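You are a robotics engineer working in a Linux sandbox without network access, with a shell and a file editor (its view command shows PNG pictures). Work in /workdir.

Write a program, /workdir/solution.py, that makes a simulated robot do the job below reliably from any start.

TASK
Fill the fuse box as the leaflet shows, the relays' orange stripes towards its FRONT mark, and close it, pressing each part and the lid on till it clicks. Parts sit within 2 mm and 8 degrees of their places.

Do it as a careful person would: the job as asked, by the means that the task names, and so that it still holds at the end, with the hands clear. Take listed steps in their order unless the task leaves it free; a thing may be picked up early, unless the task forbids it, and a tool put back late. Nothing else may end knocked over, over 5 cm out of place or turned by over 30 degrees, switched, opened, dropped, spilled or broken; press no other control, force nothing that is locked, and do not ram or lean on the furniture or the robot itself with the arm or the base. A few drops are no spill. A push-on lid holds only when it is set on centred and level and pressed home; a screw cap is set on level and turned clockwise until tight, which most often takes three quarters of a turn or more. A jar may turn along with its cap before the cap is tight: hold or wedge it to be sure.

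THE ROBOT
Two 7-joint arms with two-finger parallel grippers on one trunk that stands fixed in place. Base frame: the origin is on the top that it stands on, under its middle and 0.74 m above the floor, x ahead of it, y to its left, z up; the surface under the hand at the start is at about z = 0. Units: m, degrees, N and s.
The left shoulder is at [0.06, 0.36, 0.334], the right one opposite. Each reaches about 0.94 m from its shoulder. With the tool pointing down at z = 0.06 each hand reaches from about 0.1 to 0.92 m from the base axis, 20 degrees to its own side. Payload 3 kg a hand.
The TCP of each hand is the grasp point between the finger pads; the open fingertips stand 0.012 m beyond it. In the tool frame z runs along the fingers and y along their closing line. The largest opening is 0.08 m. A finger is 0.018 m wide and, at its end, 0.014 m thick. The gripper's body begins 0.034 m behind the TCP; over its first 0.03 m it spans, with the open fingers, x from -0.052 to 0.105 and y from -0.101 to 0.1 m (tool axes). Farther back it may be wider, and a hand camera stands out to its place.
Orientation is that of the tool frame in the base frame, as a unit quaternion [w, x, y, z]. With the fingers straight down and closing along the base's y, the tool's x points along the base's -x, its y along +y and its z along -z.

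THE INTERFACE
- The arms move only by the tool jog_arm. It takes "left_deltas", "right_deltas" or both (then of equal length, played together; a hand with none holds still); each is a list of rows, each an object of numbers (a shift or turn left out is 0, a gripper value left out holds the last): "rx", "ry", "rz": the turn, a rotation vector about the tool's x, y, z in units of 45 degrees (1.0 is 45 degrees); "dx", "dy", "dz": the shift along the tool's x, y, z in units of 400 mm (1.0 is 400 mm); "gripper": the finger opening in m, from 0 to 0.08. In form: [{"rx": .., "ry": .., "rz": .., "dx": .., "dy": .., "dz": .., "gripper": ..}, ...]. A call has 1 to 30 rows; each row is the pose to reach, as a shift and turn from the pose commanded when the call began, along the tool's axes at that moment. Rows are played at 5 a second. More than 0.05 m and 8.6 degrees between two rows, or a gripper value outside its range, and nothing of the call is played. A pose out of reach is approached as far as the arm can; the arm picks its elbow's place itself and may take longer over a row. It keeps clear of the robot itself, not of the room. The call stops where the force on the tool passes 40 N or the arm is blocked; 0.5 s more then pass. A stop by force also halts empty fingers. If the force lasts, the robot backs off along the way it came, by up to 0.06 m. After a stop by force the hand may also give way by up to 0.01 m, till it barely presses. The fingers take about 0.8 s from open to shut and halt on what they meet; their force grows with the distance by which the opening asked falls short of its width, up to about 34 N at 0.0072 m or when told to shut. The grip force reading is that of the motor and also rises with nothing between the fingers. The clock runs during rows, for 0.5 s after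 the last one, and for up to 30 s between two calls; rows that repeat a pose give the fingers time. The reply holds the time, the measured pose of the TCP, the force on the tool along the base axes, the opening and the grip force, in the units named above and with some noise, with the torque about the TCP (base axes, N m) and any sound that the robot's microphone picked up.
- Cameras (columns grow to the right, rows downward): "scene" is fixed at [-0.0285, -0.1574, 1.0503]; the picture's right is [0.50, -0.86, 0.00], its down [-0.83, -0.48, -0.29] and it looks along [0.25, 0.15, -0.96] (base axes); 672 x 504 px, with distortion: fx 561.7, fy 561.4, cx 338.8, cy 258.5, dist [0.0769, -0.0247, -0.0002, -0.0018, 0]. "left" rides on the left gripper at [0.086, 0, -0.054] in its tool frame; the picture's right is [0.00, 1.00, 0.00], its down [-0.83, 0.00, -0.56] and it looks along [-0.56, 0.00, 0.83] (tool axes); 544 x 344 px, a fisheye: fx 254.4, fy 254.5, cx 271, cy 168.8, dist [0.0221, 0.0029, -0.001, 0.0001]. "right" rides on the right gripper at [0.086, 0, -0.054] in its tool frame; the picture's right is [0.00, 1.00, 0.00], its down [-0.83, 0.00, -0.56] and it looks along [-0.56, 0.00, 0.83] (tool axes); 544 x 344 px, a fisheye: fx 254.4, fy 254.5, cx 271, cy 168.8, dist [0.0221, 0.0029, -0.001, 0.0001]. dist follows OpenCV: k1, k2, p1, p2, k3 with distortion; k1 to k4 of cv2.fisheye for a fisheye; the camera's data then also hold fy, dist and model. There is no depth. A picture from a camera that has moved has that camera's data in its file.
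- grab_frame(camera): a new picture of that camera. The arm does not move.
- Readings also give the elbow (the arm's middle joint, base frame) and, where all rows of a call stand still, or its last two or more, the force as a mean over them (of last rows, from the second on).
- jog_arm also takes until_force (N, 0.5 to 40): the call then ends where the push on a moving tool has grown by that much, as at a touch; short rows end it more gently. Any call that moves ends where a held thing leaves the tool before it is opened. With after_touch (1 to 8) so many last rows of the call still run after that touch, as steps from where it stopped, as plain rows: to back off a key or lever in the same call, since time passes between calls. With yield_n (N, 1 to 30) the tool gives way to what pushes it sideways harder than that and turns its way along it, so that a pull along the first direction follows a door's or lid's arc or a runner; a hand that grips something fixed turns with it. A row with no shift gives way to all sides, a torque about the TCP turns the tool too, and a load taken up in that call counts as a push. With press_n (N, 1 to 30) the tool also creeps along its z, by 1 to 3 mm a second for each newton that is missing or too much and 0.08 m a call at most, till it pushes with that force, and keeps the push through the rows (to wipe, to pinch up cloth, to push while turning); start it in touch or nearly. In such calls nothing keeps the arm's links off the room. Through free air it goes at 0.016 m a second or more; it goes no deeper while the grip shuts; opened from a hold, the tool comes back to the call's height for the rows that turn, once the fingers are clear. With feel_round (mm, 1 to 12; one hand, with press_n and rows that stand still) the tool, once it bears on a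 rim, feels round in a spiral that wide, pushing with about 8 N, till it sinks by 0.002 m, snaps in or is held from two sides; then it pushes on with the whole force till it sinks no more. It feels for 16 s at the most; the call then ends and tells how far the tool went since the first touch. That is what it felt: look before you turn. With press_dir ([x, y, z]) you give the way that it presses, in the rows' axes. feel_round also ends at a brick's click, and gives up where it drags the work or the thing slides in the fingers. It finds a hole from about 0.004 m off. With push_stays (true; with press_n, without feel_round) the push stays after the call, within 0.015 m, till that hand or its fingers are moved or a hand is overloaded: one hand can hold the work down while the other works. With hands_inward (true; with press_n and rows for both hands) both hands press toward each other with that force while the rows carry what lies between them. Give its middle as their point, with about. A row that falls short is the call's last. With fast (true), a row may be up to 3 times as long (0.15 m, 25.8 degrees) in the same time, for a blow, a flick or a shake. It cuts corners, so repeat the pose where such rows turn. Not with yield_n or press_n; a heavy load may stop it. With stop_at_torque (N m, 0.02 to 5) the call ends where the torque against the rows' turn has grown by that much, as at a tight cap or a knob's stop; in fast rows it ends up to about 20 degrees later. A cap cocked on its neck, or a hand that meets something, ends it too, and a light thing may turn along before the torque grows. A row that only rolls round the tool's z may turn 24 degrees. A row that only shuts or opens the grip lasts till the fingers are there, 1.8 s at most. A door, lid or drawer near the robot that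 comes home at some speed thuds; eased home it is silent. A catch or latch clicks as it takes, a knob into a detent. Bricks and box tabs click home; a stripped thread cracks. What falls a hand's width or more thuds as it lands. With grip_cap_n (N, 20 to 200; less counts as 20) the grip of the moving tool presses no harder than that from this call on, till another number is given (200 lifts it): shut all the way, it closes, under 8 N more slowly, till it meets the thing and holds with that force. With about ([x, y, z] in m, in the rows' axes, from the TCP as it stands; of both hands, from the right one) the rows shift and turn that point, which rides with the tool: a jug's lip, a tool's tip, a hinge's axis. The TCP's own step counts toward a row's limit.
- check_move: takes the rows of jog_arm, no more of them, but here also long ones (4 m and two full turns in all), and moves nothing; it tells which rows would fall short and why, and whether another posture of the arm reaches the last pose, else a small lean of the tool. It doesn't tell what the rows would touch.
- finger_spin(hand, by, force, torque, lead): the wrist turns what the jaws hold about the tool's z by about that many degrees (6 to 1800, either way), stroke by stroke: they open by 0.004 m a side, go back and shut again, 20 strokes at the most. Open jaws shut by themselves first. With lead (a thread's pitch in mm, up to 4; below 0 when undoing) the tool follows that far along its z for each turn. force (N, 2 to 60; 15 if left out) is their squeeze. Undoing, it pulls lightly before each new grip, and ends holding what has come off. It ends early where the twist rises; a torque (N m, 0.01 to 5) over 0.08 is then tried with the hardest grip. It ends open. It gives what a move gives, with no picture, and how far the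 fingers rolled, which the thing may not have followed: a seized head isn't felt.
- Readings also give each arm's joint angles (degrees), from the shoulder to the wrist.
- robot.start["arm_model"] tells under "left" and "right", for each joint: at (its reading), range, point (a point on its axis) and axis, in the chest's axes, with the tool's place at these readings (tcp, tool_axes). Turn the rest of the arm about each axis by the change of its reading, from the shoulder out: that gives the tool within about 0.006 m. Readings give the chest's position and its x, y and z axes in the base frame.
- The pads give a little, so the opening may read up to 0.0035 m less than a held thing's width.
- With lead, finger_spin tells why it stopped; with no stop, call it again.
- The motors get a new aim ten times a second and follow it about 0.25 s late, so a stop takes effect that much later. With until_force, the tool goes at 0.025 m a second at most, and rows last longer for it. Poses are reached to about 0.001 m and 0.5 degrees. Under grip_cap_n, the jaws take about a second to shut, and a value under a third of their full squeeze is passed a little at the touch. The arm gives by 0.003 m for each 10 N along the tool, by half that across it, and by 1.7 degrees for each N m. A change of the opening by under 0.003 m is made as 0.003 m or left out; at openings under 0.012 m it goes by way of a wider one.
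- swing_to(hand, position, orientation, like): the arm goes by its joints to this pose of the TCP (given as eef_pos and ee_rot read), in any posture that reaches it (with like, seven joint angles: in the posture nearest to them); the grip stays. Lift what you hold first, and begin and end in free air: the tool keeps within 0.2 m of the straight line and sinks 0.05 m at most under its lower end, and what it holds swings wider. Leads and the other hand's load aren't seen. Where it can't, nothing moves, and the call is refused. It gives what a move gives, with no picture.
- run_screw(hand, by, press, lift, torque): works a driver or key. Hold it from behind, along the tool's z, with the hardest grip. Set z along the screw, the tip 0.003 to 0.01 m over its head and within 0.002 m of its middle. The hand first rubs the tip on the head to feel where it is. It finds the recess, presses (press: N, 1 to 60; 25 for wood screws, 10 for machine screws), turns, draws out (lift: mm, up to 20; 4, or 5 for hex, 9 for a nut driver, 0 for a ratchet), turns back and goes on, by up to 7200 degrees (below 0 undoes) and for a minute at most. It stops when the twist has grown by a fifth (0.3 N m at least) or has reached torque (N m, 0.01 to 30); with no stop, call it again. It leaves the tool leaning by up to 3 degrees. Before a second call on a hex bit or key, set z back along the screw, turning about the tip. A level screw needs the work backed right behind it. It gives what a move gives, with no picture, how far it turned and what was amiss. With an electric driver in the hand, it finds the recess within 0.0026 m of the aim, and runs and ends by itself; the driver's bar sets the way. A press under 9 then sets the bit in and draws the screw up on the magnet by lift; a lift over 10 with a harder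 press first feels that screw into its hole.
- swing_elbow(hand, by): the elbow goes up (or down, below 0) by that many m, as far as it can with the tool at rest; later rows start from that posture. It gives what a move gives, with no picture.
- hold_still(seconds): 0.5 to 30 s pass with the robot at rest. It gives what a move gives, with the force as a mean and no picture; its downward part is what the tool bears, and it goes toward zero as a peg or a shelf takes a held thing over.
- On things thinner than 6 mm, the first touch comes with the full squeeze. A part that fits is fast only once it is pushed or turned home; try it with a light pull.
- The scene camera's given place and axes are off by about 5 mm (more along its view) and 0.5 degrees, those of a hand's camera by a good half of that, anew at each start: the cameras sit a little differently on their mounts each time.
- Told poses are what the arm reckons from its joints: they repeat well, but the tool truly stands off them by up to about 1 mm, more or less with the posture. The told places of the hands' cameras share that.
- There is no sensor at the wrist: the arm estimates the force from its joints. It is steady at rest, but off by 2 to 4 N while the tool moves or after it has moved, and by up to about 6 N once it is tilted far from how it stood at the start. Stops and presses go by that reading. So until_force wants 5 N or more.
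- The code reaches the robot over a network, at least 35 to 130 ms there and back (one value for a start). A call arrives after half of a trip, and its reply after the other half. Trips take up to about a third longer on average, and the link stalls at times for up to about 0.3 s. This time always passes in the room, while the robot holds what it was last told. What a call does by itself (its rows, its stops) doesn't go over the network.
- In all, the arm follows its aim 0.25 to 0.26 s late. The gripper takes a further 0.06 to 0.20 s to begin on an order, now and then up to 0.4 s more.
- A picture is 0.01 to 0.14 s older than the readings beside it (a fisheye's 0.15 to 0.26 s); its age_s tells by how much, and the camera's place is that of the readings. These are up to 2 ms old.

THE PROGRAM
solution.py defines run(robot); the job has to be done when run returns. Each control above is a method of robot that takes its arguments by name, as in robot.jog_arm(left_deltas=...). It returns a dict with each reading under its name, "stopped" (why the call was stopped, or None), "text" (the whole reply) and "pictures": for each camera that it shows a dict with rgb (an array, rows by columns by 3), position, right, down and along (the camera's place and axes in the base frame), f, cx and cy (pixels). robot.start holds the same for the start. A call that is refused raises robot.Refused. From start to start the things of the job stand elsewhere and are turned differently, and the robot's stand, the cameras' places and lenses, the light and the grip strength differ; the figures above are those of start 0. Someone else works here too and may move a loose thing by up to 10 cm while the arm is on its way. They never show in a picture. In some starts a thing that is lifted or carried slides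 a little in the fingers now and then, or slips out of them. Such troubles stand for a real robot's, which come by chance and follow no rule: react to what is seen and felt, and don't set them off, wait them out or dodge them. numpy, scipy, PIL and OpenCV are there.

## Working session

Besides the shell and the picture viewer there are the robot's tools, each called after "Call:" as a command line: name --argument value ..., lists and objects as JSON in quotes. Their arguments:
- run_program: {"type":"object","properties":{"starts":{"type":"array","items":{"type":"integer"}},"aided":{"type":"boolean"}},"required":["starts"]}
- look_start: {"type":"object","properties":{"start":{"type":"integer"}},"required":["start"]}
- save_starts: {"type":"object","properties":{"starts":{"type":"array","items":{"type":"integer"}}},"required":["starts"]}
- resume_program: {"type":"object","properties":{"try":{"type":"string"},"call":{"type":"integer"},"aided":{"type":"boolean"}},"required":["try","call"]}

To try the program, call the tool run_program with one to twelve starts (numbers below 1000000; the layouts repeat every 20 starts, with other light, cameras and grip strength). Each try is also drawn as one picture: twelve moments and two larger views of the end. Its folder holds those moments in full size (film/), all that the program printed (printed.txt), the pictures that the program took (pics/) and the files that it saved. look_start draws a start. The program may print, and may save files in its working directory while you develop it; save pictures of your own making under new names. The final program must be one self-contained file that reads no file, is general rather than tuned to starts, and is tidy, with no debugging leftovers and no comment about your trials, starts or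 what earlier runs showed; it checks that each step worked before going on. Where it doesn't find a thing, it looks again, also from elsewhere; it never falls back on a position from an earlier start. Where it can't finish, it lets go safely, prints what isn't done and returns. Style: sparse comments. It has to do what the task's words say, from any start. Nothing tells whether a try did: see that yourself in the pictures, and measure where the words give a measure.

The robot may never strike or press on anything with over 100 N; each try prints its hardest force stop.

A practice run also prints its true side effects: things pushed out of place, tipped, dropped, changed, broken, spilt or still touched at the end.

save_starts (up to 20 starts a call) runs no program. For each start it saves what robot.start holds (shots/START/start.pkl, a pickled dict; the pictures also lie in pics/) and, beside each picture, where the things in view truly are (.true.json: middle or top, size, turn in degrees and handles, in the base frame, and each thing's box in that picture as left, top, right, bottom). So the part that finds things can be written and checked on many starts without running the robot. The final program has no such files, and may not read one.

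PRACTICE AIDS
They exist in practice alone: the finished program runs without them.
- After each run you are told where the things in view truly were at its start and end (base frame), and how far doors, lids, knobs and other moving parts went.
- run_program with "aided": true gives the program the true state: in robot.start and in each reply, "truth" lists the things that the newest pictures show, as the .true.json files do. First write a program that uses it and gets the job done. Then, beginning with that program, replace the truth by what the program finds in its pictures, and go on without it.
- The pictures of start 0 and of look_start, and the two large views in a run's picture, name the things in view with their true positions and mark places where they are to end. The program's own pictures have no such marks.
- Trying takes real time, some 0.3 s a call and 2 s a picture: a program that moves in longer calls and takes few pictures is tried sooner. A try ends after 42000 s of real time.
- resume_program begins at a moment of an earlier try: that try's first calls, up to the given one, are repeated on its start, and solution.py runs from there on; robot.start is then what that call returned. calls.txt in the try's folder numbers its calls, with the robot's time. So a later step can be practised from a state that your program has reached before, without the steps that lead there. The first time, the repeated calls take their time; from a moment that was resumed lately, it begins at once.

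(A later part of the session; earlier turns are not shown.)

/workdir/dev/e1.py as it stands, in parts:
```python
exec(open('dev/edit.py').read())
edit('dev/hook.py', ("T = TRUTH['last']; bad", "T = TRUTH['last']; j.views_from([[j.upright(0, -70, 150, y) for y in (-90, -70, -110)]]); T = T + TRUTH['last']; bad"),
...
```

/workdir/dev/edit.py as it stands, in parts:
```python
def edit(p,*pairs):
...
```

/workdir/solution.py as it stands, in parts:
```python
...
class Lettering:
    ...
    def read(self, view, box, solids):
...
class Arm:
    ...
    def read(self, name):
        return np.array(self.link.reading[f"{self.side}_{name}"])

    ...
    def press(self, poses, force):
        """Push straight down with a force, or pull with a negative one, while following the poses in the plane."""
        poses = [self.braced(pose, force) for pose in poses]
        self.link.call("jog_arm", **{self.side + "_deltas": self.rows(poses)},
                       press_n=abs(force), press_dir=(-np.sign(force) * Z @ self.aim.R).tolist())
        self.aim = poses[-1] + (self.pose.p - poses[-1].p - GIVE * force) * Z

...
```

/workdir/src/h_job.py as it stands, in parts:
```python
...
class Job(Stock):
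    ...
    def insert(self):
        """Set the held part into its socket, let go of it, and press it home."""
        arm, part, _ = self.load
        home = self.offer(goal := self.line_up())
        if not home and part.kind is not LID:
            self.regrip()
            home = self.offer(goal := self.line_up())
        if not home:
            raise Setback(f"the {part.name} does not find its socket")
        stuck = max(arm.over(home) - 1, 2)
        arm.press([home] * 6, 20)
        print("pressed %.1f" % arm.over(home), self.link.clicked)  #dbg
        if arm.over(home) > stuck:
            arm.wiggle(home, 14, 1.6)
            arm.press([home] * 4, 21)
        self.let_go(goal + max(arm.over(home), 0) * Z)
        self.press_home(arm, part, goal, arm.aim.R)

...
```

```bash
cd /workdir && cat build.sh; cat dev/hook.py; cat dev/resume.py; grep CHECK runs/050_start498/log.txt | tail -8; wc -l src/*.py
```

```text
#!/bin/bash
# build.sh [extra dev files...] : sources + extras + logging hook ; build.sh final : sources only
cd /workdir
if [ "$1" = final ]; then cat src/*.py | grep -v '#dbg$' > solution.py; else cat src/*.py "$@" dev/hook.py > solution.py; fi
python -c "import ast;ast.parse(open('solution.py').read())"


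import pickle, time, traceback, builtins
_LOGF = []
def print(*a, show=False, **k):
    if not _LOGF: _LOGF.append(open('log.txt', 'w'))
    builtins.print(*a, file=_LOGF[0], flush=True)
    if show or (str(a[0]).startswith(('Setback', 'Stopped')) and 'test' not in a[0]): builtins.print(*a)
np.set_printoptions(precision=2, suppress=True, linewidth=200)
LOG = dict(views=[], notes=[])
_call, _look = Link.call, Arm.look
TRUTH = {}
NCALL = [0]
def call(self, name, **kw):
    try:
        r = _call(self, name, **kw)
    except Setback as e:
        NCALL[0] += 1; print('  REFUSED', e); raise
    NCALL[0] += 1
    if name == 'grab_frame': TRUTH['last'] = r.get('truth')
    elif name == 'check_move':
        if 'short' in r['text']: print('  check', r['text'][:130])
    else:
        hs = [h for h in ('left', 'right') if h + '_deltas' in kw or kw.get('hand') == h]
        for h in hs:
            P = told_pose(r, h)
            heard = [l for l in r['text'].split('\n') if l.startswith('heard')]
            print('  %d %.0fs %s %s%s p%s r%s F%s w%.1f J%s %s %s' % (NCALL[0], r['time_s'], h[0], name[:3], len(kw.get(h + '_deltas', ())), P.p.round(1), turn_of(P.R @ DOWN.T).round(1),
                  np.round(r[h + '_wrist_force']).astype(int), r[h + '_gripper_width'] * 1e3, np.round(r[h + '_joint angles']).astype(int), (r['stopped'] or '')[:110], heard or ''))
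    return r
def look(self):
    v = _look(self)
    v.index = len(LOG['views'])
    LOG['views'].append(dict(side=self.side, tool=(v.tool.p, v.tool.R), bias=self.bias.copy(), mount=(self.mount.p, self.mount.R), gains=np.copy(self.gains), opening=v.opening, truth=TRUTH['last'], call=NCALL[0]))
    print('  %d view %d' % (NCALL[0], v.index))
    return v
Link.call, Arm.look = call, look
_register = Bench.register
def register(self):
    LOG['job'] = None
    _register(self)
    LOG['kit'] = (self.kit.p, self.kit.R)
    LOG['arms'] = {a.side: (a.bias, a.mount.p, a.mount.R) for a in self.arms}
    LOG['first'] = len(LOG['views'])
    print('kit', self.kit.p, turn_of(self.kit.R), [(a.gains, a.bias, a.mount.p, turn_of((CAMERA.inv @ a.mount).R)) for a in self.arms])
Bench.register = register
def _pk(P): return P and (P.p, P.R)
def checkpoint(job, tag):
    LOG.setdefault('states', []).append(dict(tag=tag, call=NCALL[0], kit=_pk(job.kit), box=_pk(job.box), gains=[a.gains for a in job.arms], clicked=job.link.clicked, room=_pk(job.room[0].pose @ ROOM[0].pose.inv), start=START[0],
        parts=[(_pk(p.pose), p.home) for p in job.parts], arms=[(a.bias.copy(), _pk(a.mount), _pk(a.aim)) for a in job.arms],
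        load=job.load and (job.arms.index(job.load[0]), job.parts.index(job.load[1]), _pk(job.load[2]))))
    LOG['looks'] = job.lettering.looks
    print('CHECK', len(LOG['states']) - 1, tag, 'call', NCALL[0])
    pickle.dump(LOG, open('log.pkl', 'wb'))
START = [None]
_init = Job.__init__
JOB = []
def init(self, robot):
    JOB.append(self)
    S = globals().get('STATE')
    if not S:
        START[0] = {k: v for k, v in robot.start.items() if k not in ('pictures', 'truth')}
        return _init(self, robot)
    class R: start = S['start']
    START[0] = S['start']; NCALL[0] = S['call']
    _init(self, R); self.link.robot = robot
    self.link.reading = robot.start if 'left_eef_pos' in robot.start else robot.hold_still(seconds=0.5)
    self.kit = Pose(*S['kit']); self.room = [s.placed(Pose(*S['room'])) for s in ROOM]
    self.box = Pose(*S['box']); self.lettering.looks = S['looks'].astype(np.float32); self.link.clicked = S['clicked']
    for p, (P, h) in zip(self.parts, S['parts']): p.pose, p.home = P and Pose(*P), h
    for a, (b, m, aim) in zip(self.arms, S['arms']): a.bias, a.mount, a.aim = b, Pose(*m), Pose(*aim)
    for a, g in zip(self.arms, S.get('gains', (1, 1))): a.gains = g
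    if S['load']: self.load = (self.arms[S['load'][0]], self.parts[S['load'][1]], Pose(*S['load'][2]))
    LOG['kit'] = S['kit']; LOG['first'] = 0
    for a in self.arms: a.home += (S['room'][0][0] + 315 - a.home.p[0]) * X
    self.register = lambda: None
    if S['tag'] != 'survey': self.survey = lambda: None
Job.__init__ = init
def _wrap(name):
    f = getattr(Job, name)
    def g(self, *a, **k):
        checkpoint(self, ' '.join([name] + [x.name for x in a if isinstance(x, Part)]))
        return f(self, *a, **k)
    setattr(Job, name, g)
for _n in ('survey', 'advance', 'hand_over', 'regrip', 'insert', 'search'): _wrap(_n)
_run = run
def run(robot):
    t = time.time(); c0 = time.process_time()
    try:
        _run(robot)
        j = JOB[0]
        if 'truth' in robot.start and j.lid.home:
            j.check_box(); T = TRUTH['last']; j.views_from([[j.upright(0, -70, 150, y) for y in (-90, -70, -110)]]); T = T + TRUTH['last']; bad = []; worst = np.zeros(3)
            for p in j.parts:
                c = j.box @ p.place.p - p.kind.height / 2 * Z
                es = [e for e in T if e['name'] == p.name or (p.kind is LID and 'lid' in e['name'])]
                if not es: bad.append((p.name, 'unseen')); continue
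                e = min(es, key=lambda e: norm(np.multiply(e['centre'], 1000) - c))
                d = np.multiply(e['centre'], 1000) - c
                yaw = (e['yaw'] + 90 + 180) % 360 - 180 if p.kind.keyed else (e['yaw'] + 180) % 180 - 90
                worst = np.maximum(worst, (np.abs(d).max(), e['tilt'], abs(yaw)))
                if np.abs(d[:2]).max() > 2.4 or abs(d[2]) > 1.1 or e['tilt'] > 3 or abs(yaw) > 4: bad.append((p.name, d.round(1), e['tilt'], yaw))
            print('VERDICT', bad or 'ok', worst, show=True)
            j.withdraw()
    except Exception:
        print(''.join(l for l in traceback.format_exc().splitlines(True) if '~~' not in l and '^^' not in l)[-420:], show=True)
    finally:
        pickle.dump(LOG, open('log.pkl', 'wb')); print('real %.0f cpu %.0f views %d' % (time.time() - t, time.process_time() - c0, len(LOG['views'])), show=True)
# resume.py RUN INDEX : writes dev/state.py
import pickle, sys, base64
L = pickle.load(open('/workdir/runs/%s/log.pkl' % sys.argv[1], 'rb'))
S = L['states'][int(sys.argv[2])]
import numpy as np
S['looks'] = (L['looks'] / (np.abs(L['looks']).max((1, 2), keepdims=True) + 1e-12)).astype(np.float16)
open('/workdir/dev/state.py', 'w').write('\n\nimport pickle, base64\nSTATE = pickle.loads(base64.b64decode(%r))\n' % base64.b64encode(pickle.dumps(S)))
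print(S['tag'], 'call', S['call'])
CHECK 44 advance green blade fuse call 759
CHECK 45 insert call 775
CHECK 46 advance brown blade fuse call 796
CHECK 47 insert call 813
CHECK 48 advance blue blade fuse call 829
CHECK 49 insert call 841
CHECK 50 advance black lid call 856
CHECK 51 insert call 871
  170 src/a_kit.py
  204 src/b_view.py
  392 src/c_parts.py
  230 src/d_arm.py
  180 src/e_job.py
  265 src/f_plan.py
  127 src/g_find.py
  398 src/h_job.py
 1966 total
```

```bash
cd /workdir && cat src/d_arm.py; sed -n '/CHECK 51 insert/,$p' runs/050_start498/log.txt | cut -c1-220 | head -60
```

```text
# ---------------------------------------------------------------- the arms

GIVE, SPRAWL = 0.33, 0.1  # mm per newton that a pressing hand yields upwards, and away from its shoulder


class Chain:
    """Kinematics of one arm, for many poses at once."""
    REST = np.radians([0, -10, 0, 135, 0, 55, 0])
    MARGIN = np.radians([[25, 20, 25, 20, 25, 45, 35], [25, 20, 25, 16, 25, 25, 35]])

    def __init__(self, start, side):
        model = start["arm_model"][side]
        chest = Pose(np.multiply(start["chest position"], 1000), np.transpose(start["chest axes"]))
        self.zero, self.limits = np.radians(model["at"]), np.radians(model["range"]).T
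        self.limits[0, 3] = np.radians(30)  # straighter than this, the elbow gains no reach
        self.points = chest @ np.multiply(model["point"], 1000)
        self.axes = np.array(model["axis"]) @ chest.R.T
        self.tool = told_pose(start, side)

    def forward(self, q):
        R, t = np.tile(np.eye(3), (len(q), 1, 1)), np.zeros((len(q), 3))
        points, axes = [], []
        for point, axis, angle in zip(self.points, self.axes, (q - self.zero).T):
            points.append(R @ point + t)
            axes.append(R @ axis)
            R = R @ Rotation.from_rotvec(angle[:, None] * axis).as_matrix()
            t = points[-1] - R @ point
        return R @ self.tool.p + t, R @ self.tool.R, np.stack(points, 1), np.stack(axes, 1)

    def crowding(self, q):
        low, high = self.limits[0] + self.MARGIN[0], self.limits[1] - self.MARGIN[1]
        return np.minimum(q - low, 0) / self.MARGIN[0] + np.maximum(q - high, 0) / self.MARGIN[1]

    def solve(self, poses):
        """Elbow-up joint angles for each pose and their strain, inf where out of reach."""
        p, R = np.array([g.p for g in poses]), np.array([g.R for g in poses])
        q = np.tile(self.REST, (len(poses), 1))
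        wrist = p + WRIST * R[:, :, 2] - self.points[0]
        q[:, 0] = np.arctan2(wrist[:, 1], wrist[:, 0]) * self.axes[0, 2]
        rest = self.forward(q)[1].transpose(0, 2, 1) @ R
        q[:, 6] = (np.arctan2(rest[:, 1, 0] - rest[:, 0, 1], rest[:, 0, 0] + rest[:, 1, 1])
                   * (self.axes[6] @ self.tool.R[:, 2]))
        roll = self.limits[:, 6].mean()
        for count in range(45):
            at, facing, points, axes = self.forward(q)
            spin = Rotation.from_matrix(R @ facing.transpose(0, 2, 1)).as_rotvec()
            error = np.c_[p - at, 300 * spin][..., None]
            J = np.concatenate([np.cross(axes, at[:, None] - points), 300 * axes], 2)
            inverse = J @ np.linalg.inv(J.transpose(0, 2, 1) @ J + 100 * np.eye(6))
            ease = (-0.25 * self.crowding(q) - q * (0, 0, 0.3, 0, 0.06, 0, 0))[..., None] * (count < 38)
            step = (ease + inverse @ (error - J.transpose(0, 2, 1) @ ease))[..., 0]
            q += step / np.maximum(np.abs(step).max(1, keepdims=True) / 0.35, 1)
            q[:, :6] = np.clip(q[:, :6], *self.limits[:, :6])
            q[:, 6] = (q[:, 6] - roll + np.pi) % (2 * np.pi) + roll - np.pi
        crowding = np.abs(self.crowding(q))
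        strain = (crowding ** 2).sum(1) + 0.3 * q[:, 2] ** 2
        return q, np.where((norm(error[..., 0]) < 1) & (crowding.max(1) < 0.8), strain, np.inf)


def told_pose(reading, side):
    w, *xyz = reading[side + "_ee_rot"]
    return Pose(np.multiply(reading[side + "_eef_pos"], 1000), Rotation.from_quat([*xyz, w]).as_matrix())


def along(path, pace):
    """Poses a row apart on a chain of poses, easing into and out of a long way."""
    ends = np.cumsum([0] + [max(np.divide(a.gap(b), (pace, 7))) + 1e-6 for a, b in zip(path, path[1:])])
    count = int(ends[-1]) + 1
    shares = np.linspace(0, 1, count + 1)[1:]
    if count > 1 and (pace > 20 or path[0].gap(path[-1])[1] > 15):
        shares = np.r_[0.3 / count, np.linspace(0, 1, count + 2)[1:-1], 1 - 0.2 / count, 1]
    spots = np.interp(shares * ends[-1], ends, range(len(path))) * (1 - 1e-9)
    return [path[int(spot)].towards(path[int(spot) + 1], spot % 1) for spot in spots]


class Link:
    """The robot with its newest readings, and whether a click has been heard."""

    def __init__(self, robot):
        self.robot, self.reading, self.clicked = robot, robot.start, False

    def call(self, name, **arguments):
        try:
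            reply = getattr(self.robot, name)(**arguments)
        except self.robot.Refused as refusal:
            raise Refusal(f"{name} was refused: {refusal}") from None
        if "left_eef_pos" in reply:
            self.reading = reply
        heard = [line for line in reply["text"].splitlines() if line.startswith("heard")]
        self.clicked |= any("snap" in line or "click" in line for line in heard)
        if "left the tool" in (reply.get("stopped") or ""):
            raise Slipped("a part slipped out of the fingers")
        return reply


class Arm:
    """One arm. Its poses are in the common frame: the told pose plus a calibrated bias."""

    def __init__(self, link, side):
        self.link, self.side = link, side
        self.chain = Chain(link.reading, side)
        self.bias, self.mount, self.gains = np.zeros(3), CAMERA, np.ones(3)
        self.aim = self.pose
        self.home = Pose((535, self.chain.points[0, 1], 430), DOWN)

    def read(self, name):
        return np.array(self.link.reading[f"{self.side}_{name}"])

    @property
    def pose(self):
        return told_pose(self.link.reading, self.side) + self.bias

    @property
    def opening(self):
        return 1000 * float(self.read("gripper_width"))

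    @property
    def joints(self):
        return np.radians(self.read("joint angles"))

    @property
    def force(self):
        return self.read("wrist_force")

    def shift_bias(self, shift):
        self.bias, self.aim = self.bias + shift, self.aim + shift

    def rows(self, poses, grip=None):
        rows, last = [], 0
        for pose, opening in zip(poses, np.broadcast_to(grip, len(poses))):
            step = self.aim.inv @ pose
            spin = turn_of(step.R)
            last = spin if norm(spin - last) < 180 else spin - 360 * spin / norm(spin)
            rows.append(dict(zip(("dx", "dy", "dz", "rx", "ry", "rz"), np.r_[step.p / 400, last / 45].tolist())))
            if opening is not None:
                rows[-1]["gripper"] = float(np.clip(opening, 0, 80)) / 1000
        return rows

    def play(self, poses, grip=None, **options):
        """Play one row for each pose; tells whether the call was stopped."""
        reply = self.link.call("jog_arm", **{self.side + "_deltas": self.rows(poses, grip)}, **options)
        off, skew = self.pose.gap(poses[-1])
        adrift = (off > 2.2 or skew > 1.2) and norm(self.force) < 5
        self.aim = self.pose if reply["stopped"] or adrift else poses[-1]
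        return bool(reply["stopped"])

    def move(self, goal, pace=35, grip=None, via=()):
        """Go through free air."""
        for path in (via, ()):
            poses = along([self.aim, *path, goal], pace) + [goal]
            for first in range(0, len(poses), 30):
                if self.play(poses[first:first + 30], grip):
                    raise Setback(f"the {self.side} hand was stopped on its way")
            off, skew = self.pose.gap(goal)
            if off < 2.2 and skew < 1.2:
                return
        if off > 4 or skew > 2:
            raise Setback(f"the {self.side} hand fell short")

    def reaches(self, poses):
        reply = self.link.call("check_move", **{self.side + "_deltas": self.rows(poses)})
        return "fall short" not in reply["text"]

    def raise_elbow(self, slack=55):
        """Bring the elbow back up if it has drifted sideways."""
        upright = self.chain.forward(self.chain.solve([self.aim])[0])[2][0, 3]
        if norm(self.chain.forward(self.joints[None])[2][0, 3] - upright) > slack:
            self.link.call("swing_elbow", hand=self.side, by=0.3)

    def swing(self, goal):
        """Go by the joints, into the elbow-up posture; tells whether a way was found."""
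        *xyz, w = Rotation.from_matrix(goal.R).as_quat().tolist()
        try:
            reply = self.link.call("swing_to", hand=self.side, position=((goal.p - self.bias) / 1000).tolist(),
                                   orientation=[w, *xyz], like=np.degrees(self.chain.solve([goal])[0][0]).tolist())
        except Refusal:
            return False
        self.aim = self.pose
        if reply["stopped"]:
            raise Setback(f"the {self.side} hand was stopped on its way")
        return True

    def grip(self, opening):
        self.play([self.aim] * 2, opening)

    def touch(self, goal, force=5):
        """Creep towards a pose; tells whether something was met."""
        return self.play(along([self.aim, goal], max(1.5, self.aim.gap(goal)[0] / 25)), until_force=force)

    def over(self, pose):
        return (self.pose.p - pose.p)[2]

    def braced(self, pose, force):
        """What to aim at in the plane so that the hand stays over the pose while it pushes."""
        outwards = (self.aim.p - self.chain.points[0]) * (1, 1, 0)
        return pose + -SPRAWL * max(force - 4, 0) * outwards / norm(outwards) + (self.aim.p - pose.p) * Z

    def push(self, pose, force):
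        """Push down on a spot; harder than a press can, by aiming as deep as the arm gives under that force."""
        if force <= 30:
            return self.press([pose] * 6, force)
        goal = self.braced(pose, force) + (self.pose.p - self.aim.p - GIVE * force) * Z
        self.play(along([self.aim, goal], 1) + [goal] * 2)

    def press(self, poses, force):
        """Push straight down with a force, or pull with a negative one, while following the poses in the plane."""
        poses = [self.braced(pose, force) for pose in poses]
        self.link.call("jog_arm", **{self.side + "_deltas": self.rows(poses)},
                       press_n=abs(force), press_dir=(-np.sign(force) * Z @ self.aim.R).tolist())
        self.aim = poses[-1] + (self.pose.p - poses[-1].p - GIVE * force) * Z

    def rest_on(self, spot):
        """Sink over a spot until something bears a light push; gives the height there."""
        for _ in range(3):
            self.press([spot] * int(np.clip(self.over(spot) / 2.5 + 4, 4, 20)), 7.5)
            if self.force[2] > 5:
                break
        return self.over(spot)

    def wiggle(self, spot, force, radius):
        """Press while going round in a small circle."""
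        self.press([spot + radius * turn(Z, angle) @ X for angle in range(0, 540, 45)] + [spot] * 3, force)

    def look(self):
        time.sleep(0.4)  # the picture lags behind the readings
        picture = self.link.call("grab_frame", camera=self.side)["pictures"][self.side]
        axes = Rotation.from_matrix(np.transpose([picture[k] for k in ("right", "down", "along")]))
        return View(picture, Pose(self.pose.p, axes.as_matrix() @ CAMERA.R.T), self.mount, self.opening, self.gains)
CHECK 51 insert call 871
  872 1603s r jog6 p[459.9  89.6 115.9] r[-0.1  0.1 90.2] F[-2 -3 -2] w13.7 J[ 34  28  14 116 -11  38 -35]  
  874 1606s r jog9 p[305.3  87.5 116.1] r[-0.1  0.  90.2] F[-1 -4 -2] w13.7 J[ 42  16  19 135 -11  30 -21]  
  875 1607s r jog2 p[305.8  87.8  97.5] r[-0.1  0.  90.2] F[-1 -4  0] w13.7 J[ 42  19  18 135 -13  28 -20]  
  876 view 110
insert black lid right labels 20 [ 0.39 -0.09  0.22] [1.7  0.99 0.22] [-0.05  0.03  0.1 ]
slide 1.1
  877 1609s r jog2 p[305.7  88.   93.2] r[-0.1  0.  90.6] F[-1 -3 -1] w13.7 J[ 42  20  18 135 -13  27 -20]  
  878 1611s r jog7 p[306.2  88.4  86. ] r[-0.1  0.  90.4] F[-2  0  7] w13.7 J[ 43  21  17 134 -14  26 -19]  
offer (0, 0) 1.2
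  879 1612s r jog6 p[306.1  88.4  85.8] r[-0.1 -0.1 90.4] F[-2 -2 18] w13.7 J[ 43  21  17 135 -14  26 -19]  
pressed 1.0 False
  880 1615s r jog7 p[304.6  87.4 101.5] r[-0.1  0.  90.4] F[-2 -5 -1] w20.6 J[ 42  18  18 135 -12  28 -20]  ['heard: snap']
  881 1616s r jog2 p[304.6  87.4 101.5] r[-0.1  0.  90.4] F[-2 -5 -1] w0.0 J[ 42  18  18 135 -12  28 -20]  
  882 1617s r jog2 p[305.7  88.5  99.4] r[-0.1  0.  90.4] F[-2 -5 -1] w0.0 J[ 42  19  18 135 -13  28 -20]  
  883 1618s r jog2 p[305.7  88.5  99.4] r[-0.1  0.  90.4] F[-2 -5  0] w0.0 J[ 42  19  18 135 -12  28 -20]  
  884 1620s r jog5 p[305.9  88.5  97.1] r[-0.3  0.1 90.3] F[-3 -8  7] w0.0 J[ 42  19  18 135 -13  28 -20]  
  885 1621s r jog6 p[305.8  88.5  97.1] r[-0.3 -0.3 90.3] F[ -5 -10  27] w0.0 J[ 42  19  18 135 -13  27 -20]  
  886 1625s r jog15 p[305.9  89.   97.1] r[-0.1  0.  90.3] F[-3 -5  7] w0.0 J[ 42  19  18 135 -13  28 -20]  
  887 1627s r jog6 p[305.8  88.9  97.1] r[-0.3 -0.3 90.4] F[-5 -7 27] w0.0 J[ 42  19  18 135 -13  27 -20]  
  888 1630s r jog15 p[305.2  90.5  97.1] r[-0.1 -0.1 90.4] F[-3 -2  7] w0.0 J[ 42  19  18 134 -13  28 -20]  
  889 1632s r jog6 p[305.3  90.1  97.1] r[-0.1 -0.4 90.4] F[-5 -4 27] w0.0 J[ 42  19  18 135 -13  27 -20]  
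  890 1636s r jog15 p[305.4  90.1  97.1] r[-0.1 -0.1 90.4] F[-3 -4 20] w0.0 J[ 42  19  18 135 -13  28 -20]  
  891 1637s r jog6 p[305.4  90.1  97.1] r[-0.1 -0.4 90.4] F[-5 -4 29] w0.0 J[ 42  19  18 135 -13  27 -20]  
  892 1641s r jog15 p[304.7  90.6  97.1] r[-0.1 -0.1 90.5] F[-5  2  7] w0.0 J[ 42  19  18 134 -13  28 -20]  
  893 1644s r jog12 p[304.8  90.5  97.1] r[-0.1 -0.5 90.5] F[-4  1 26] w0.0 J[ 42  19  18 135 -14  27 -19]  
  894 1648s r jog15 p[305.3  90.4  97.1] r[-0.1 -0.1 90.4] F[-4  1 13] w0.0 J[ 42  19  18 135 -13  28 -20]  
  895 1650s r jog10 p[305.2  90.4  97.1] r[-0.1 -0.5 90.4] F[-3  0 30] w0.0 J[ 42  19  18 135 -14  27 -19]  
RESULT black lid right f1.5 t1.5* t1.5* t1.5* t1.5* t1.5* t1.5* e1.5 HOME
  896 1651s r jog2 p[305.6  88.1 108.5] r[-0.1  0.1 90.4] F[-3 -3 -1] w0.0 J[ 41  17  20 135 -12  29 -21]  
  897 1652s r jog2 p[306.4  89.2 111.8] r[-0.1  0.1 90.4] F[-2 -3 -2] w0.0 J[ 40  17  20 135 -12  30 -21]  
  899 1655s r jog11 p[498.8 -19.3 211.2] r[-3.6  0.4 57.4] F[-2 -3  0] w0.0 J[ 29  11  10 124  -7  47 -14]  
  900 1657s r swi0 p[ 615.3 -359.7  428.4] r[0.  0.1 0.2] F[-1 -1 -2] w0.0 J[  9  -1  -9 106   0  76   0]  
  901 1659s r jog2 p[ 615.2 -361.1  430.1] r[ 0.   0.1 -0.3] F[-2 -1 -2] w0.0 J[  9  -1  -9 106   0  76   0]  
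  903 1660s l jog2 p[615.9 360.6 429.5] r[ 0.1  0.1 -0.2] F[-1  1  0] w0.0 J[ 25  -1 -25 106  -1  76   0]  
  905 1665s r jog22 p[326.6  89.  179.6] r[ 0.1 -0.1  0.2] F[-1 -2  0] w79.9 J[ 40   9  19 133  -5  39  63]  
  906 view 111
box 15 [ 0.17 -0.06  0.19] [1.87 0.93 0.19]
board [(258, array([ 1.09,  1.42, -0.02])), (259, array([ 1.07,  1.42, -0.02]))]
  908 1671s r jog11 p[498.6 -24.3 261.3] r[-1.1 -0.6 -0.6] F[-2 -2 -2] w79.9 J[ 27   6  11 123  -3  52  40]  
  909 1672s r swi0 p[ 614.7 -361.3  429.9] r[-0.1 -0.1 -0.2] F[-1 -2  0] w79.9 J[  7  -2  -7 106   0  76   0]  
  910 1673s r jog2 p[ 615.8 -358.3  428.1] r[0.  0.2 0.2] F[ 0 -2  0] w79.9 J[  7  -1  -6 106   0  76   0]  
  911 1674s r jog2 p[ 614.7 -360.4  429. ] r[0.  0.2 0.2] F[ 0 -2 -1] w79.9 J[  7  -1  -7 106   0  76   0]  
  913 1679s l jog21 p[304.   22.5 149.6] r[ -0.1   0.3 -90.2] F[0 0 0] w79.4 J[ 49  -2   5 153   1  29 -36]  
  914 1680s l jog2 p[307.4  21.2 149.4] r[ -0.1   0.3 -89.6] F[-1  0  0] w79.4 J[ 49  -2   5 152   1  29 -36]  
  915 view 112
VERDICT [('blue blade fuse', array([   1. , -160.3,    0.5]), 0, 0.0), ('green blade fuse', 'unseen'), ('brown blade fuse', 'unseen'), ('black lid', 'unseen')] [160.34   1.     0.  ]
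  917 1684s l jog10 p[467.4  80.3 235.8] r[  0.    0.1 -57.5] F[-1  0 -1] w79.4 J[ 38  -2  -4 136   0  46 -23]  
  918 1686s l swi0 p[615.8 360.  429.3] r[ 0.  -0.2 -0.1] F[-1  0  0] w79.4 J[ 19  -2 -19 106   0  75   0]  
  919 1688s l jog2 p[615.9 361.8 430.3] r[-0.1  0.2 -0.1] F[0 0 0] w79.4 J[ 19  -1 -19 105   0  76   0]  
  921 1689s r jog2 p[ 614.7 -360.4  429. ] r[0.  0.2 0.2] F[ 0 -2 -1] w79.9 J[  7  -1  -7 106   0  76   0]  
real 3662 cpu 442 views 113
```

```bash
cd /workdir && cat src/a_kit.py; for d in runs/04[5-9]_* runs/050_*; do echo $d $(grep -A0 "^pressed" $d/log.txt | tail -1) $(grep "RESULT black lid" $d/log.txt); done
```

```text
"""Fill the fuse box as its leaflet shows and close it. Lengths are in mm."""
import time
from contextlib import suppress
from dataclasses import dataclass, replace
from functools import cache, cached_property
from itertools import compress, islice, product

import cv2
import numpy as np
from scipy.optimize import least_squares
from scipy.spatial.transform import Rotation


class Setback(Exception):
    """A step did not work and has to be tried again."""


class Refusal(Setback):
    """The robot has turned a call down."""


class Slipped(Setback):
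    """What was held has left the fingers."""


class Rethink(Setback):
    """A closer look has made the plan void; nothing else is amiss."""


# ---------------------------------------------------------------- geometry

X, Y, Z = np.eye(3)


def turn(axis, degrees):
    return Rotation.from_rotvec(np.multiply(axis, degrees), degrees=True).as_matrix()


def turn_of(matrix):
    return Rotation.from_matrix(matrix).as_rotvec(degrees=True)


def norm(v):
    return np.linalg.norm(v, axis=-1)


def grid(*axes):
    return np.stack(np.meshgrid(*axes, indexing="ij"), -1).astype(float)


class Pose:
    def __init__(self, p=(0, 0, 0), R=np.eye(3)):
        self.p, self.R = np.array(p, float), R

    def __matmul__(self, other):
        if isinstance(other, Pose):
            return Pose(self @ other.p, self.R @ other.R)
        return np.asarray(other) @ self.R.T + self.p

    def __add__(self, shift):
        return Pose(self.p + shift, self.R)

    @property
    def inv(self):
        return Pose(-self.p @ self.R, self.R.T)

    def nudged(self, v):
        """Shifted and turned by six numbers in its own axes."""
        return self @ Pose(v[:3], turn(v[3:6], 1))

    def towards(self, other, share):
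        spin = turn(turn_of(self.R.T @ other.R), share)
        return Pose(self.p + share * (other.p - self.p), self.R @ spin)

    def gap(self, other):
        return norm(other.p - self.p), norm(turn_of(self.R.T @ other.R))


class Solid:
    """A cuboid. Without a colour it may look like anything."""

    def __init__(self, pose, size, colour=None):
        self.pose, self.half, self.colour = pose, np.array(size, float) / 2, colour

    @classmethod
    def between(cls, low, high, colour=None):
        return cls(Pose(np.add(low, high) / 2), np.abs(np.subtract(high, low)), colour)

    @classmethod
    def standing(cls, x, y, length, width, foot, top, colour=None):
        return cls(Pose((x, y, (foot + top) / 2)), (length, width, top - foot), colour)

    def placed(self, frame, colour=None):
        return Solid(frame @ self.pose, 2 * self.half, colour or self.colour)

    def corners(self):
        return self.pose @ (grid(*[(-1, 1)] * 3).reshape(-1, 3) * self.half)

    def skin(self, spacing):
        counts = np.ceil(2 * self.half / spacing).astype(int) + 1
        unit = grid(*[np.linspace(-1, 1, n) for n in counts]).reshape(-1, 3)
        return self.pose @ (unit[np.abs(unit).max(1) == 1] * self.half)

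    def dots(self, spacing):
        """Evenly scattered surface points, each with its normal and its share of the area."""
        rows = []
        for normal in np.r_[np.eye(3), -np.eye(3)]:
            area = 4 * self.half[normal == 0].prod()
            count = np.arange(max(1, round(area / spacing ** 2))) + 0.5
            unit = np.tile(normal, (len(count), 1))
            unit[:, normal == 0] = 2 * np.c_[count / len(count), count * 0.618034 % 1] - 1
            rows += [np.r_[self.pose @ (u * self.half), normal, area / len(count)] for u in unit]
        return np.array(rows)

    def distance(self, points):
        out = np.abs(self.pose.inv @ points) - self.half
        return norm(np.maximum(out, 0)) + np.minimum(out.max(-1), 0)

    def entry(self, origin, rays):
        """How far each ray runs before it enters; inf where it misses."""
        start, way = self.pose.inv @ origin, rays @ self.pose.R + 1e-12
        a, b = (-self.half - start) / way, (self.half - start) / way
        near, far = np.minimum(a, b).max(-1), np.maximum(a, b).min(-1)
        return np.where((near < far) & (near > 0), near, np.inf)


class Post(Solid):
    """An upright cylinder, for keeping clear of."""

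    def distance(self, points):
        return norm((points - self.pose.p)[..., :2]) - self.half[0]


def first_hit(solids, origin, rays):
    return np.min([s.entry(origin, rays) for s in solids] + [np.full(rays.shape[:-1], np.inf)], 0)


def clearance(solids, points, most=20):
    low, high = points.min(0) - most, points.max(0) + most
    near = [s for s in solids
            if np.all(np.abs(s.pose.p - (low + high) / 2)
                      < (high - low) / 2 + np.abs(s.pose.R) @ s.half)]
    return min([s.distance(points).min() for s in near] + [most])


# ---------------------------------------------------------------- the kit
# Kit frame: origin on the table under the box's middle, FRONT towards -x.

BOARD_TOP, BOX_TOP = 12, 50
BOX_SIZE = (121, 216)
LABEL_ROWS = (
    (18.8, (86.1, 42.2, -2.0, -37.6, -66.0, -93.9), (11, 9.5, 14.5, 9, 14, 11)),
    (-17.3, (86.5, 43.5, 0.6, -42.9, -86.0), (10, 10, 10, 10, 10)),
    (-57.3, (94.5, 67.5, 40.9, 13.7, -13.5, -40.2, -67.9, -94.5), (10, 10, 7.5, 10, 10, 10, 11, 10)),
)
LABELS = np.array([(x, y, BOX_TOP) for x, ys, _ in LABEL_ROWS for y in ys])
LABEL_REACH = np.concatenate([row[2] for row in LABEL_ROWS])

BOARD = Solid.standing(71, 0, 297, 547, 0, BOARD_TOP, "board")
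BOX = [Solid.standing(0, 0, 129, 223, BOARD_TOP, 43.5, "box"),
       Solid.standing(0, 0, *BOX_SIZE, 43.5, BOX_TOP, "box")]
CRADLE = ([Solid.standing(0, y, 60, 8, BOARD_TOP, 26, "white") for y in (-117, 117)]
          + [Solid.standing(x, y, 8, 30, BOARD_TOP, 26, "white") for x in (-70, 70) for y in (-83.5, 83.5)])
PRINT = [Solid.standing(x, y, 8, 2 * reach + 2, BOX_TOP, BOX_TOP + 0.1, "white")
         for (x, y, _), reach in zip(LABELS, LABEL_REACH)]
FILLED_BOX = Solid.standing(0, 0, *BOX_SIZE, BOARD_TOP, 64)
LEAFLET = Solid(Pose((240, 0, 0), turn(Y, 30.5)) @ Pose((10, 0, 155)), (20, 520, 320))
ROOM = [Solid.between((-500, -900, -200), (500, 900, 0), "wood"),
        Solid.between((430, -900, 0), (630, 900, 900)),
        Solid.between((-500, -815, 0), (500, -615, 900)), LEAFLET]
runs/045_start422
runs/045_start430 pressed 0.2 True RESULT black lid right f0.5 t0.4* e0.4 HOME
runs/045_start436 pressed 0.5 False RESULT black lid right f1.7 t1.6* t1.6* t1.5* t1.5* t1.6* t1.8* e1.8 HOME
runs/045_start438 pressed 3.8 False
runs/046_start444 pressed -0.2 True RESULT black lid right f0.5 t0.2* e0.2 HOME
runs/046_start445 pressed -0.4 True RESULT black lid right f0.3 t0.2* e0.2 HOME
runs/047_start444
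runs/048_start444 pressed 1.2 False
runs/049_start452 pressed 0.6 False RESULT black lid left f1.6 t1.5* t1.5* t1.4* t1.4* t1.6* t1.3* e1.3 HOME
runs/049_start458 pressed -0.1 True RESULT black lid right f0.6 t0.6* e0.6 HOME
runs/049_start459 pressed 0.9 False RESULT black lid left f1.6 t1.6* t1.6* t1.6* t1.6* t1.4* t1.4* e1.4 HOME
runs/049_start462 pressed -0.0 True
runs/050_start481 pressed 0.3 True RESULT black lid left f0.5 t0.4* e0.4 HOME
runs/050_start482 pressed -0.4 True RESULT black lid right f0.5 t0.4* e0.4 HOME
runs/050_start496 pressed -0.4 True RESULT black lid right f0.4 t0.4* e0.4 HOME
runs/050_start498 pressed 1.0 False RESULT black lid right f1.5 t1.5* t1.5* t1.5* t1.5* t1.5* t1.5* e1.5 HOME
```

```bash
cd /workdir && grep -h "^RESULT" runs/0[34]*/log.txt runs/050*/log.txt | awk '{e=$(NF-1); sub("e","",e); if (e+0>0.75) print}' | cut -c1-150; echo; grep -h "^RESULT" runs/0[34]*/log.txt runs/050*/log.txt | wc -l; cat dev/exp_one.py; for d in runs/0[34]*_* runs/050_*; do if grep -q "RESULT black lid" $d/log.txt 2>/dev/null; then echo $d $(grep "^offer" $d/log.txt | tail -1) $(grep -A0 "^pressed" $d/log.txt | tail -1) $(grep "RESULT black lid" $d/log.txt | cut -c17-60); fi; done
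```

```text
RESULT black lid left f1.4 t1.4* t1.4* t1.4* t1.4* t1.4* e1.4 HOME
RESULT blue blade fuse right f4.6 t3.0 t2.3 t2.3 t2.2 t2.1 e2.1 FAILED
RESULT red blade fuse left f4.0 t3.1 t2.5 t2.5 t2.4 t2.1 e2.1 FAILED
RESULT yellow blade fuse left f6.1 t5.7 t5.7 t5.7 t5.7 t5.4 e5.4 FAILED
RESULT yellow blade fuse left f5.9 t5.5 t5.2 t5.2 t5.1 t5.3 e5.3 FAILED
RESULT blue blade fuse right f3.4 t2.7 t2.5 t2.3 t2.3 t2.2 e2.2 FAILED
RESULT orange blade fuse right f3.5 t1.8 t2.3 t2.3 t2.3 t2.2 e2.2 FAILED
RESULT yellow blade fuse right f5.6 t2.6 t2.3 t2.5 t2.4 t2.2 e2.2 FAILED
RESULT black lid right f1.7 t1.6* t1.6* t1.5* t1.5* t1.6* t1.8* e1.8 HOME
RESULT black lid left f1.6 t1.5* t1.5* t1.4* t1.4* t1.6* t1.3* e1.3 HOME
RESULT black lid left f1.6 t1.6* t1.6* t1.6* t1.6* t1.4* t1.4* e1.4 HOME
RESULT black lid right f1.5 t1.5* t1.5* t1.5* t1.5* t1.5* t1.5* e1.5 HOME

758

def run(robot):
    job = Job(robot)
    part = job.load[1] if job.load else next(p for p in job.parts if not p.home)
    first = [STATE['tag']]; part.pose = part.pose or Pose((0, 0, -500))
    def step(part):
        tag = first and first.pop()
        if tag == 'regrip':
            job.regrip()
        if tag in ('insert', 'regrip'):
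            job.insert()
        return job.fit(part)
    job.persist(part, step)
    job.check_box()
    print([(e['name'], e['centre'], e['tilt']) for e in TRUTH['last'] if e['name'] == part.name], show=True)
    job.withdraw()
runs/030_start303 offer (0, 0) 1.5 pressed 0.7 True right f0.4 t0.4* e0.4 HOME
runs/032_start329 offer (0, 0) -0.1 pressed -0.4 False left f1.4 t1.4* t1.4* t1.4* t1.4* t1.4* e1.
runs/032_start336 offer (0, 0) 1.3 pressed 0.4 True right f0.4 t0.4* e0.4 HOME
runs/033_start327 offer (0, 0) 1.0 pressed 0.1 True right f0.4 t0.4* e0.4 HOME
runs/033_start358 offer (0, 0) 0.8 pressed 0.7 False right f1.6 t0.4* e0.4 HOME
runs/034_start321 offer (0, 0) 1.2 pressed 1.0 False right f1.4 t0.3* e0.3 HOME
runs/034_start331 offer (0, 0) 1.2 pressed -0.1 True left f0.7 t0.6* e0.6 HOME
runs/034_start332 offer (0, 0) 1.4 pressed 1.2 False left f1.5 t0.3* e0.3 HOME
runs/034_start390 offer (0, 0) 0.9 pressed -0.4 True right f0.6 t0.5* e0.5 HOME
runs/039_start344 offer (0, 0) 1.7 pressed 0.7 True left f0.2 t0.2* e0.2 HOME
runs/039_start346 offer (1.6, 0) 1.3 pressed 1.1 False left f1.4 t0.5* e0.5 HOME
runs/039_start353 offer (0, 0) 1.0 pressed -0.2 True left f0.6 t0.5* e0.5 HOME
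runs/042_start359 offer (0, 0) 1.2 pressed -0.0 True left f0.1 t0.0* e0.0 HOME
runs/042_start368 offer (0, 0) 1.7 pressed 0.6 True left f0.4 t0.3* e0.3 HOME
runs/042_start380 offer (0, 0) -0.0 pressed -0.0 True right f0.4 t0.4* e0.4 HOME
runs/042_start382 offer (0, 0) 1.1 pressed 0.9 False right f1.5 t0.4* e0.4 HOME
runs/043_start367 offer (0, 0) 1.4 pressed 0.3 True right f0.2 t0.2* e0.2 HOME
runs/043_start385 offer (0, 0) 0.6 pressed -0.4 True right f0.3 t0.3* e0.3 HOME
runs/043_start402 offer (0, 0) 0.7 pressed -0.5 True left f0.6 t0.5* e0.5 HOME
runs/044_start374 offer (0, 0) 1.1 pressed -0.2 True right f0.3 t0.2* e0.2 HOME
runs/045_start430 offer (-1.6, 0) 1.3 pressed 0.2 True right f0.5 t0.4* e0.4 HOME
runs/045_start436 offer (0, 0) 0.7 pressed 0.5 False right f1.7 t1.6* t1.6* t1.5* t1.5* t1.6* t1
runs/046_start444 offer (0, 0) 0.9 pressed -0.2 True right f0.5 t0.2* e0.2 HOME
runs/046_start445 offer (0, 0) 0.7 pressed -0.4 True right f0.3 t0.2* e0.2 HOME
runs/049_start452 offer (1.6, 0) 0.9 pressed 0.6 False left f1.6 t1.5* t1.5* t1.4* t1.4* t1.6* t1.
runs/049_start458 offer (0, 0) 1.2 pressed -0.1 True right f0.6 t0.6* e0.6 HOME
runs/049_start459 offer (0, 0) 1.1 pressed 0.9 False left f1.6 t1.6* t1.6* t1.6* t1.6* t1.4* t1.
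runs/050_start481 offer (0, 0) 1.5 pressed 0.3 True left f0.5 t0.4* e0.4 HOME
runs/050_start482 offer (0, 0) 0.8 pressed -0.4 True right f0.5 t0.4* e0.4 HOME
runs/050_start496 offer (0, 0) 0.9 pressed -0.4 True right f0.4 t0.4* e0.4 HOME
runs/050_start498 offer (0, 0) 1.2 pressed 1.0 False right f1.5 t1.5* t1.5* t1.5* t1.5* t1.5* t1
```

```bash
cd /workdir && cp solution.py dev/solution_final_050.py && python - <<'E'
exec(open('dev/edit.py').read())
edit('src/h_job.py',("        arm.press([home] * 6, 20)\n","        arm.press([home] * 6, 30 if part is self.lid else 20)\n"))
E
python dev/resume.py 050_start498 51 && ./build.sh dev/state.py dev/exp_one.py && grep -n "871" runs/050_start498/calls.txt | head -3
```

```text
insert call 871
871:871 1600.9 s jog_arm
```

Call:
resume_program --try "050_start498" --call 871 --aided true

```text
start 498: the program ran to its end; ended at 1671 s after 44 calls; force stops 3, the hardest at 58 N; side effects: none; picture: runs/051_start498/film.png
truly, at the start (base frame, m): black cube relay middle [0.347, 0.325, 0.031], turned -90.0 degrees; grey cube relay middle [0.417, 0.325, 0.031], turned -90.0 degrees; black cube relay middle [0.277, 0.325, 0.031], turned -90.0 degrees; blue micro relay middle [0.417, 0.258, 0.031], turned -90.0 degrees; white micro relay middle [0.277, 0.258, 0.031], turned -90.0 degrees; blue micro relay middle [0.347, 0.258, 0.031], turned -90.0 degrees; green cartridge fuse middle [0.482, -0.092, 0.023], turned -90.0 degrees; pink cartridge fuse middle [0.432, -0.07, 0.023], turned -90.0 degrees; yellow cartridge fuse middle [0.482, -0.138, 0.023], turned -90.0 degrees; blue cartridge fuse middle [0.432, -0.16, 0.023], turned -90.0 degrees; red cartridge fuse middle [0.432, -0.115,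 0.023], turned -90.0 degrees; red blade fuse middle [0.352, -0.098, 0.023], turned -90.0 degrees; blue blade fuse middle [0.277, -0.134, 0.023], turned -90.0 degrees; orange blade fuse middle [0.368, -0.197, 0.009], turned -150.0 degrees; yellow blade fuse middle [0.291, -0.042, 0.015], turned -80.0 degrees; red blade fuse middle [0.277, -0.17, 0.023], turned -90.0 degrees
truly, at the end (base frame, m): black cube relay middle [0.348, 0.088, 0.045], turned -90.0 degrees; grey cube relay middle [0.348, 0.132, 0.045], turned -90.0 degrees; black cube relay middle [0.348, 0.176, 0.045], turned -90.0 degrees; blue micro relay middle [0.348, -0.004, 0.045], turned -89.0 degrees; white micro relay middle [0.348, 0.024, 0.045], turned -90.0 degrees; blue micro relay middle [0.348, 0.052, 0.045], turned -90.0 degrees; green cartridge fuse middle [0.307, 0.177, 0.052], turned -90.0 degrees; pink cartridge fuse middle [0.307, 0.133, 0.052], turned -90.0 degrees; yellow cartridge fuse middle [0.307, 0.09, 0.052], turned -90.0 degrees; blue cartridge fuse middle [0.307, 0.047, 0.052], turned -90.0 degrees; red cartridge fuse middle [0.307, 0.004, 0.052], turned -90.0 degrees; red blade fuse middle [0.269, 0.185, 0.049], turned -90.0 degrees; blue blade fuse middle [0.269, -0.004, 0.049], turned -90.0 degrees; orange blade fuse middle [0.269, 0.131, 0.049], turned -90.0 degrees; yellow blade fuse middle [0.269, 0.104, 0.049], turned -90.0 degrees; red blade fuse middle [0.269, 0.077, 0.049], turned -90.0 degrees
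[]
VERDICT [('blue blade fuse', array([   0.6, -159.8,    0.5]), 0, 0.0), ('green blade fuse', 'unseen'), ('brown blade fuse', 'unseen'), ('black lid', 'unseen')] [159.84   1.     1.  ]
real 119 cpu 8 views 4
```

```bash
cd /workdir && head -24 runs/051_start498/log.txt | cut -c1-200; grep CHECK runs/049_start452/log.txt | tail -2;  grep CHECK runs/049_start459/log.txt | tail -2
```

```text
CHECK 0 insert call 871
  872 1603s r jog6 p[460.2  89.2 115.9] r[-0.1  0.1 90.2] F[-2 -3 -2] w13.7 J[ 34  28  14 116 -11  38 -35]  
  874 1606s r jog9 p[305.3  88.4 115.4] r[-0.1  0.5 90.2] F[-2 -4 -2] w13.7 J[ 42  16  19 135 -10  30 -22]  
  875 1606s r jog2 p[305.5  88.1  97.4] r[-0.1  0.5 90.2] F[-2 -4 -1] w13.7 J[ 42  19  18 135 -12  28 -20]  
  876 view 0
insert black lid right labels 19 [ 0.27 -0.22  0.27] [1.58 0.86 0.27] [-0.06  0.02  0.09]
slide 1.3
  877 1609s r jog2 p[305.5  88.2  93.5] r[-0.1  0.5 90.2] F[-2 -4 -1] w13.7 J[ 42  20  18 134 -13  28 -20]  
  878 1611s r jog7 p[306.   88.4  86.1] r[-0.1  0.1 90.4] F[-3 -1  7] w13.7 J[ 43  21  17 134 -14  26 -20]  
offer (0, 0) 1.1
  879 1612s r jog6 p[306.1  88.7  84.8] r[-0.1 -0.3 90.5] F[-2 -3 28] w13.7 J[ 43  21  17 135 -14  26 -19]  ['heard: snap']
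pressed -0.2 True
  880 1615s r jog7 p[305.   87.9 100.2] r[-0.5  0.1 90.5] F[-3 -4 -1] w20.6 J[ 42  18  18 135 -13  28 -20]  
  881 1616s r jog2 p[305.   87.9 100.2] r[-0.5  0.1 90.5] F[-3 -4 -1] w0.0 J[ 42  18  18 135 -13  28 -20]  
  882 1617s r jog2 p[305.8  88.1  97.6] r[-0.5  0.1 90.5] F[-2 -4 -1] w0.0 J[ 42  19  18 135 -13  28 -20]  
  883 1618s r jog2 p[305.8  88.1  97.7] r[-0.5  0.1 90.5] F[-2 -4 -1] w0.0 J[ 42  19  18 135 -13  28 -20]  
  884 1619s r jog4 p[305.9  88.   95.8] r[-0.5  0.  90.5] F[-2 -7  7] w0.0 J[ 42  19  18 135 -13  28 -20]  
  885 1621s r jog6 p[305.9  88.   95.7] r[-0.3 -0.3 90.5] F[-3 -9 27] w0.0 J[ 42  19  18 135 -13  27 -20]  
RESULT black lid right f0.2 t0.1* e0.1 HOME
  886 1622s r jog2 p[305.7  88.1 106.8] r[ 0.   0.1 90.4] F[-3 -4 -1] w0.0 J[ 41  18  19 135 -12  29 -21]  
  887 1623s r jog2 p[305.6  88.1 107. ] r[-0.1  0.1 90.5] F[-3 -4 -1] w0.0 J[ 41  18  19 135 -12  29 -21]  
  889 1627s r jog17 p[323.8  87.5 176.2] r[-0.2  0.1  0.3] F[-1 -2  0] w79.9 J[ 50   9   9 133  -2  38  61]  
  890 1628s r jog2 p[325.3  88.5 179.3] r[-0.2  0.1  0.3] F[-2 -2 -1] w79.9 J[ 50   9   9 133  -2  39  61]  
  891 view 1
CHECK 57 advance black lid call 917
CHECK 58 insert call 929
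CHECK 55 advance black lid call 929
CHECK 56 insert call 941
```

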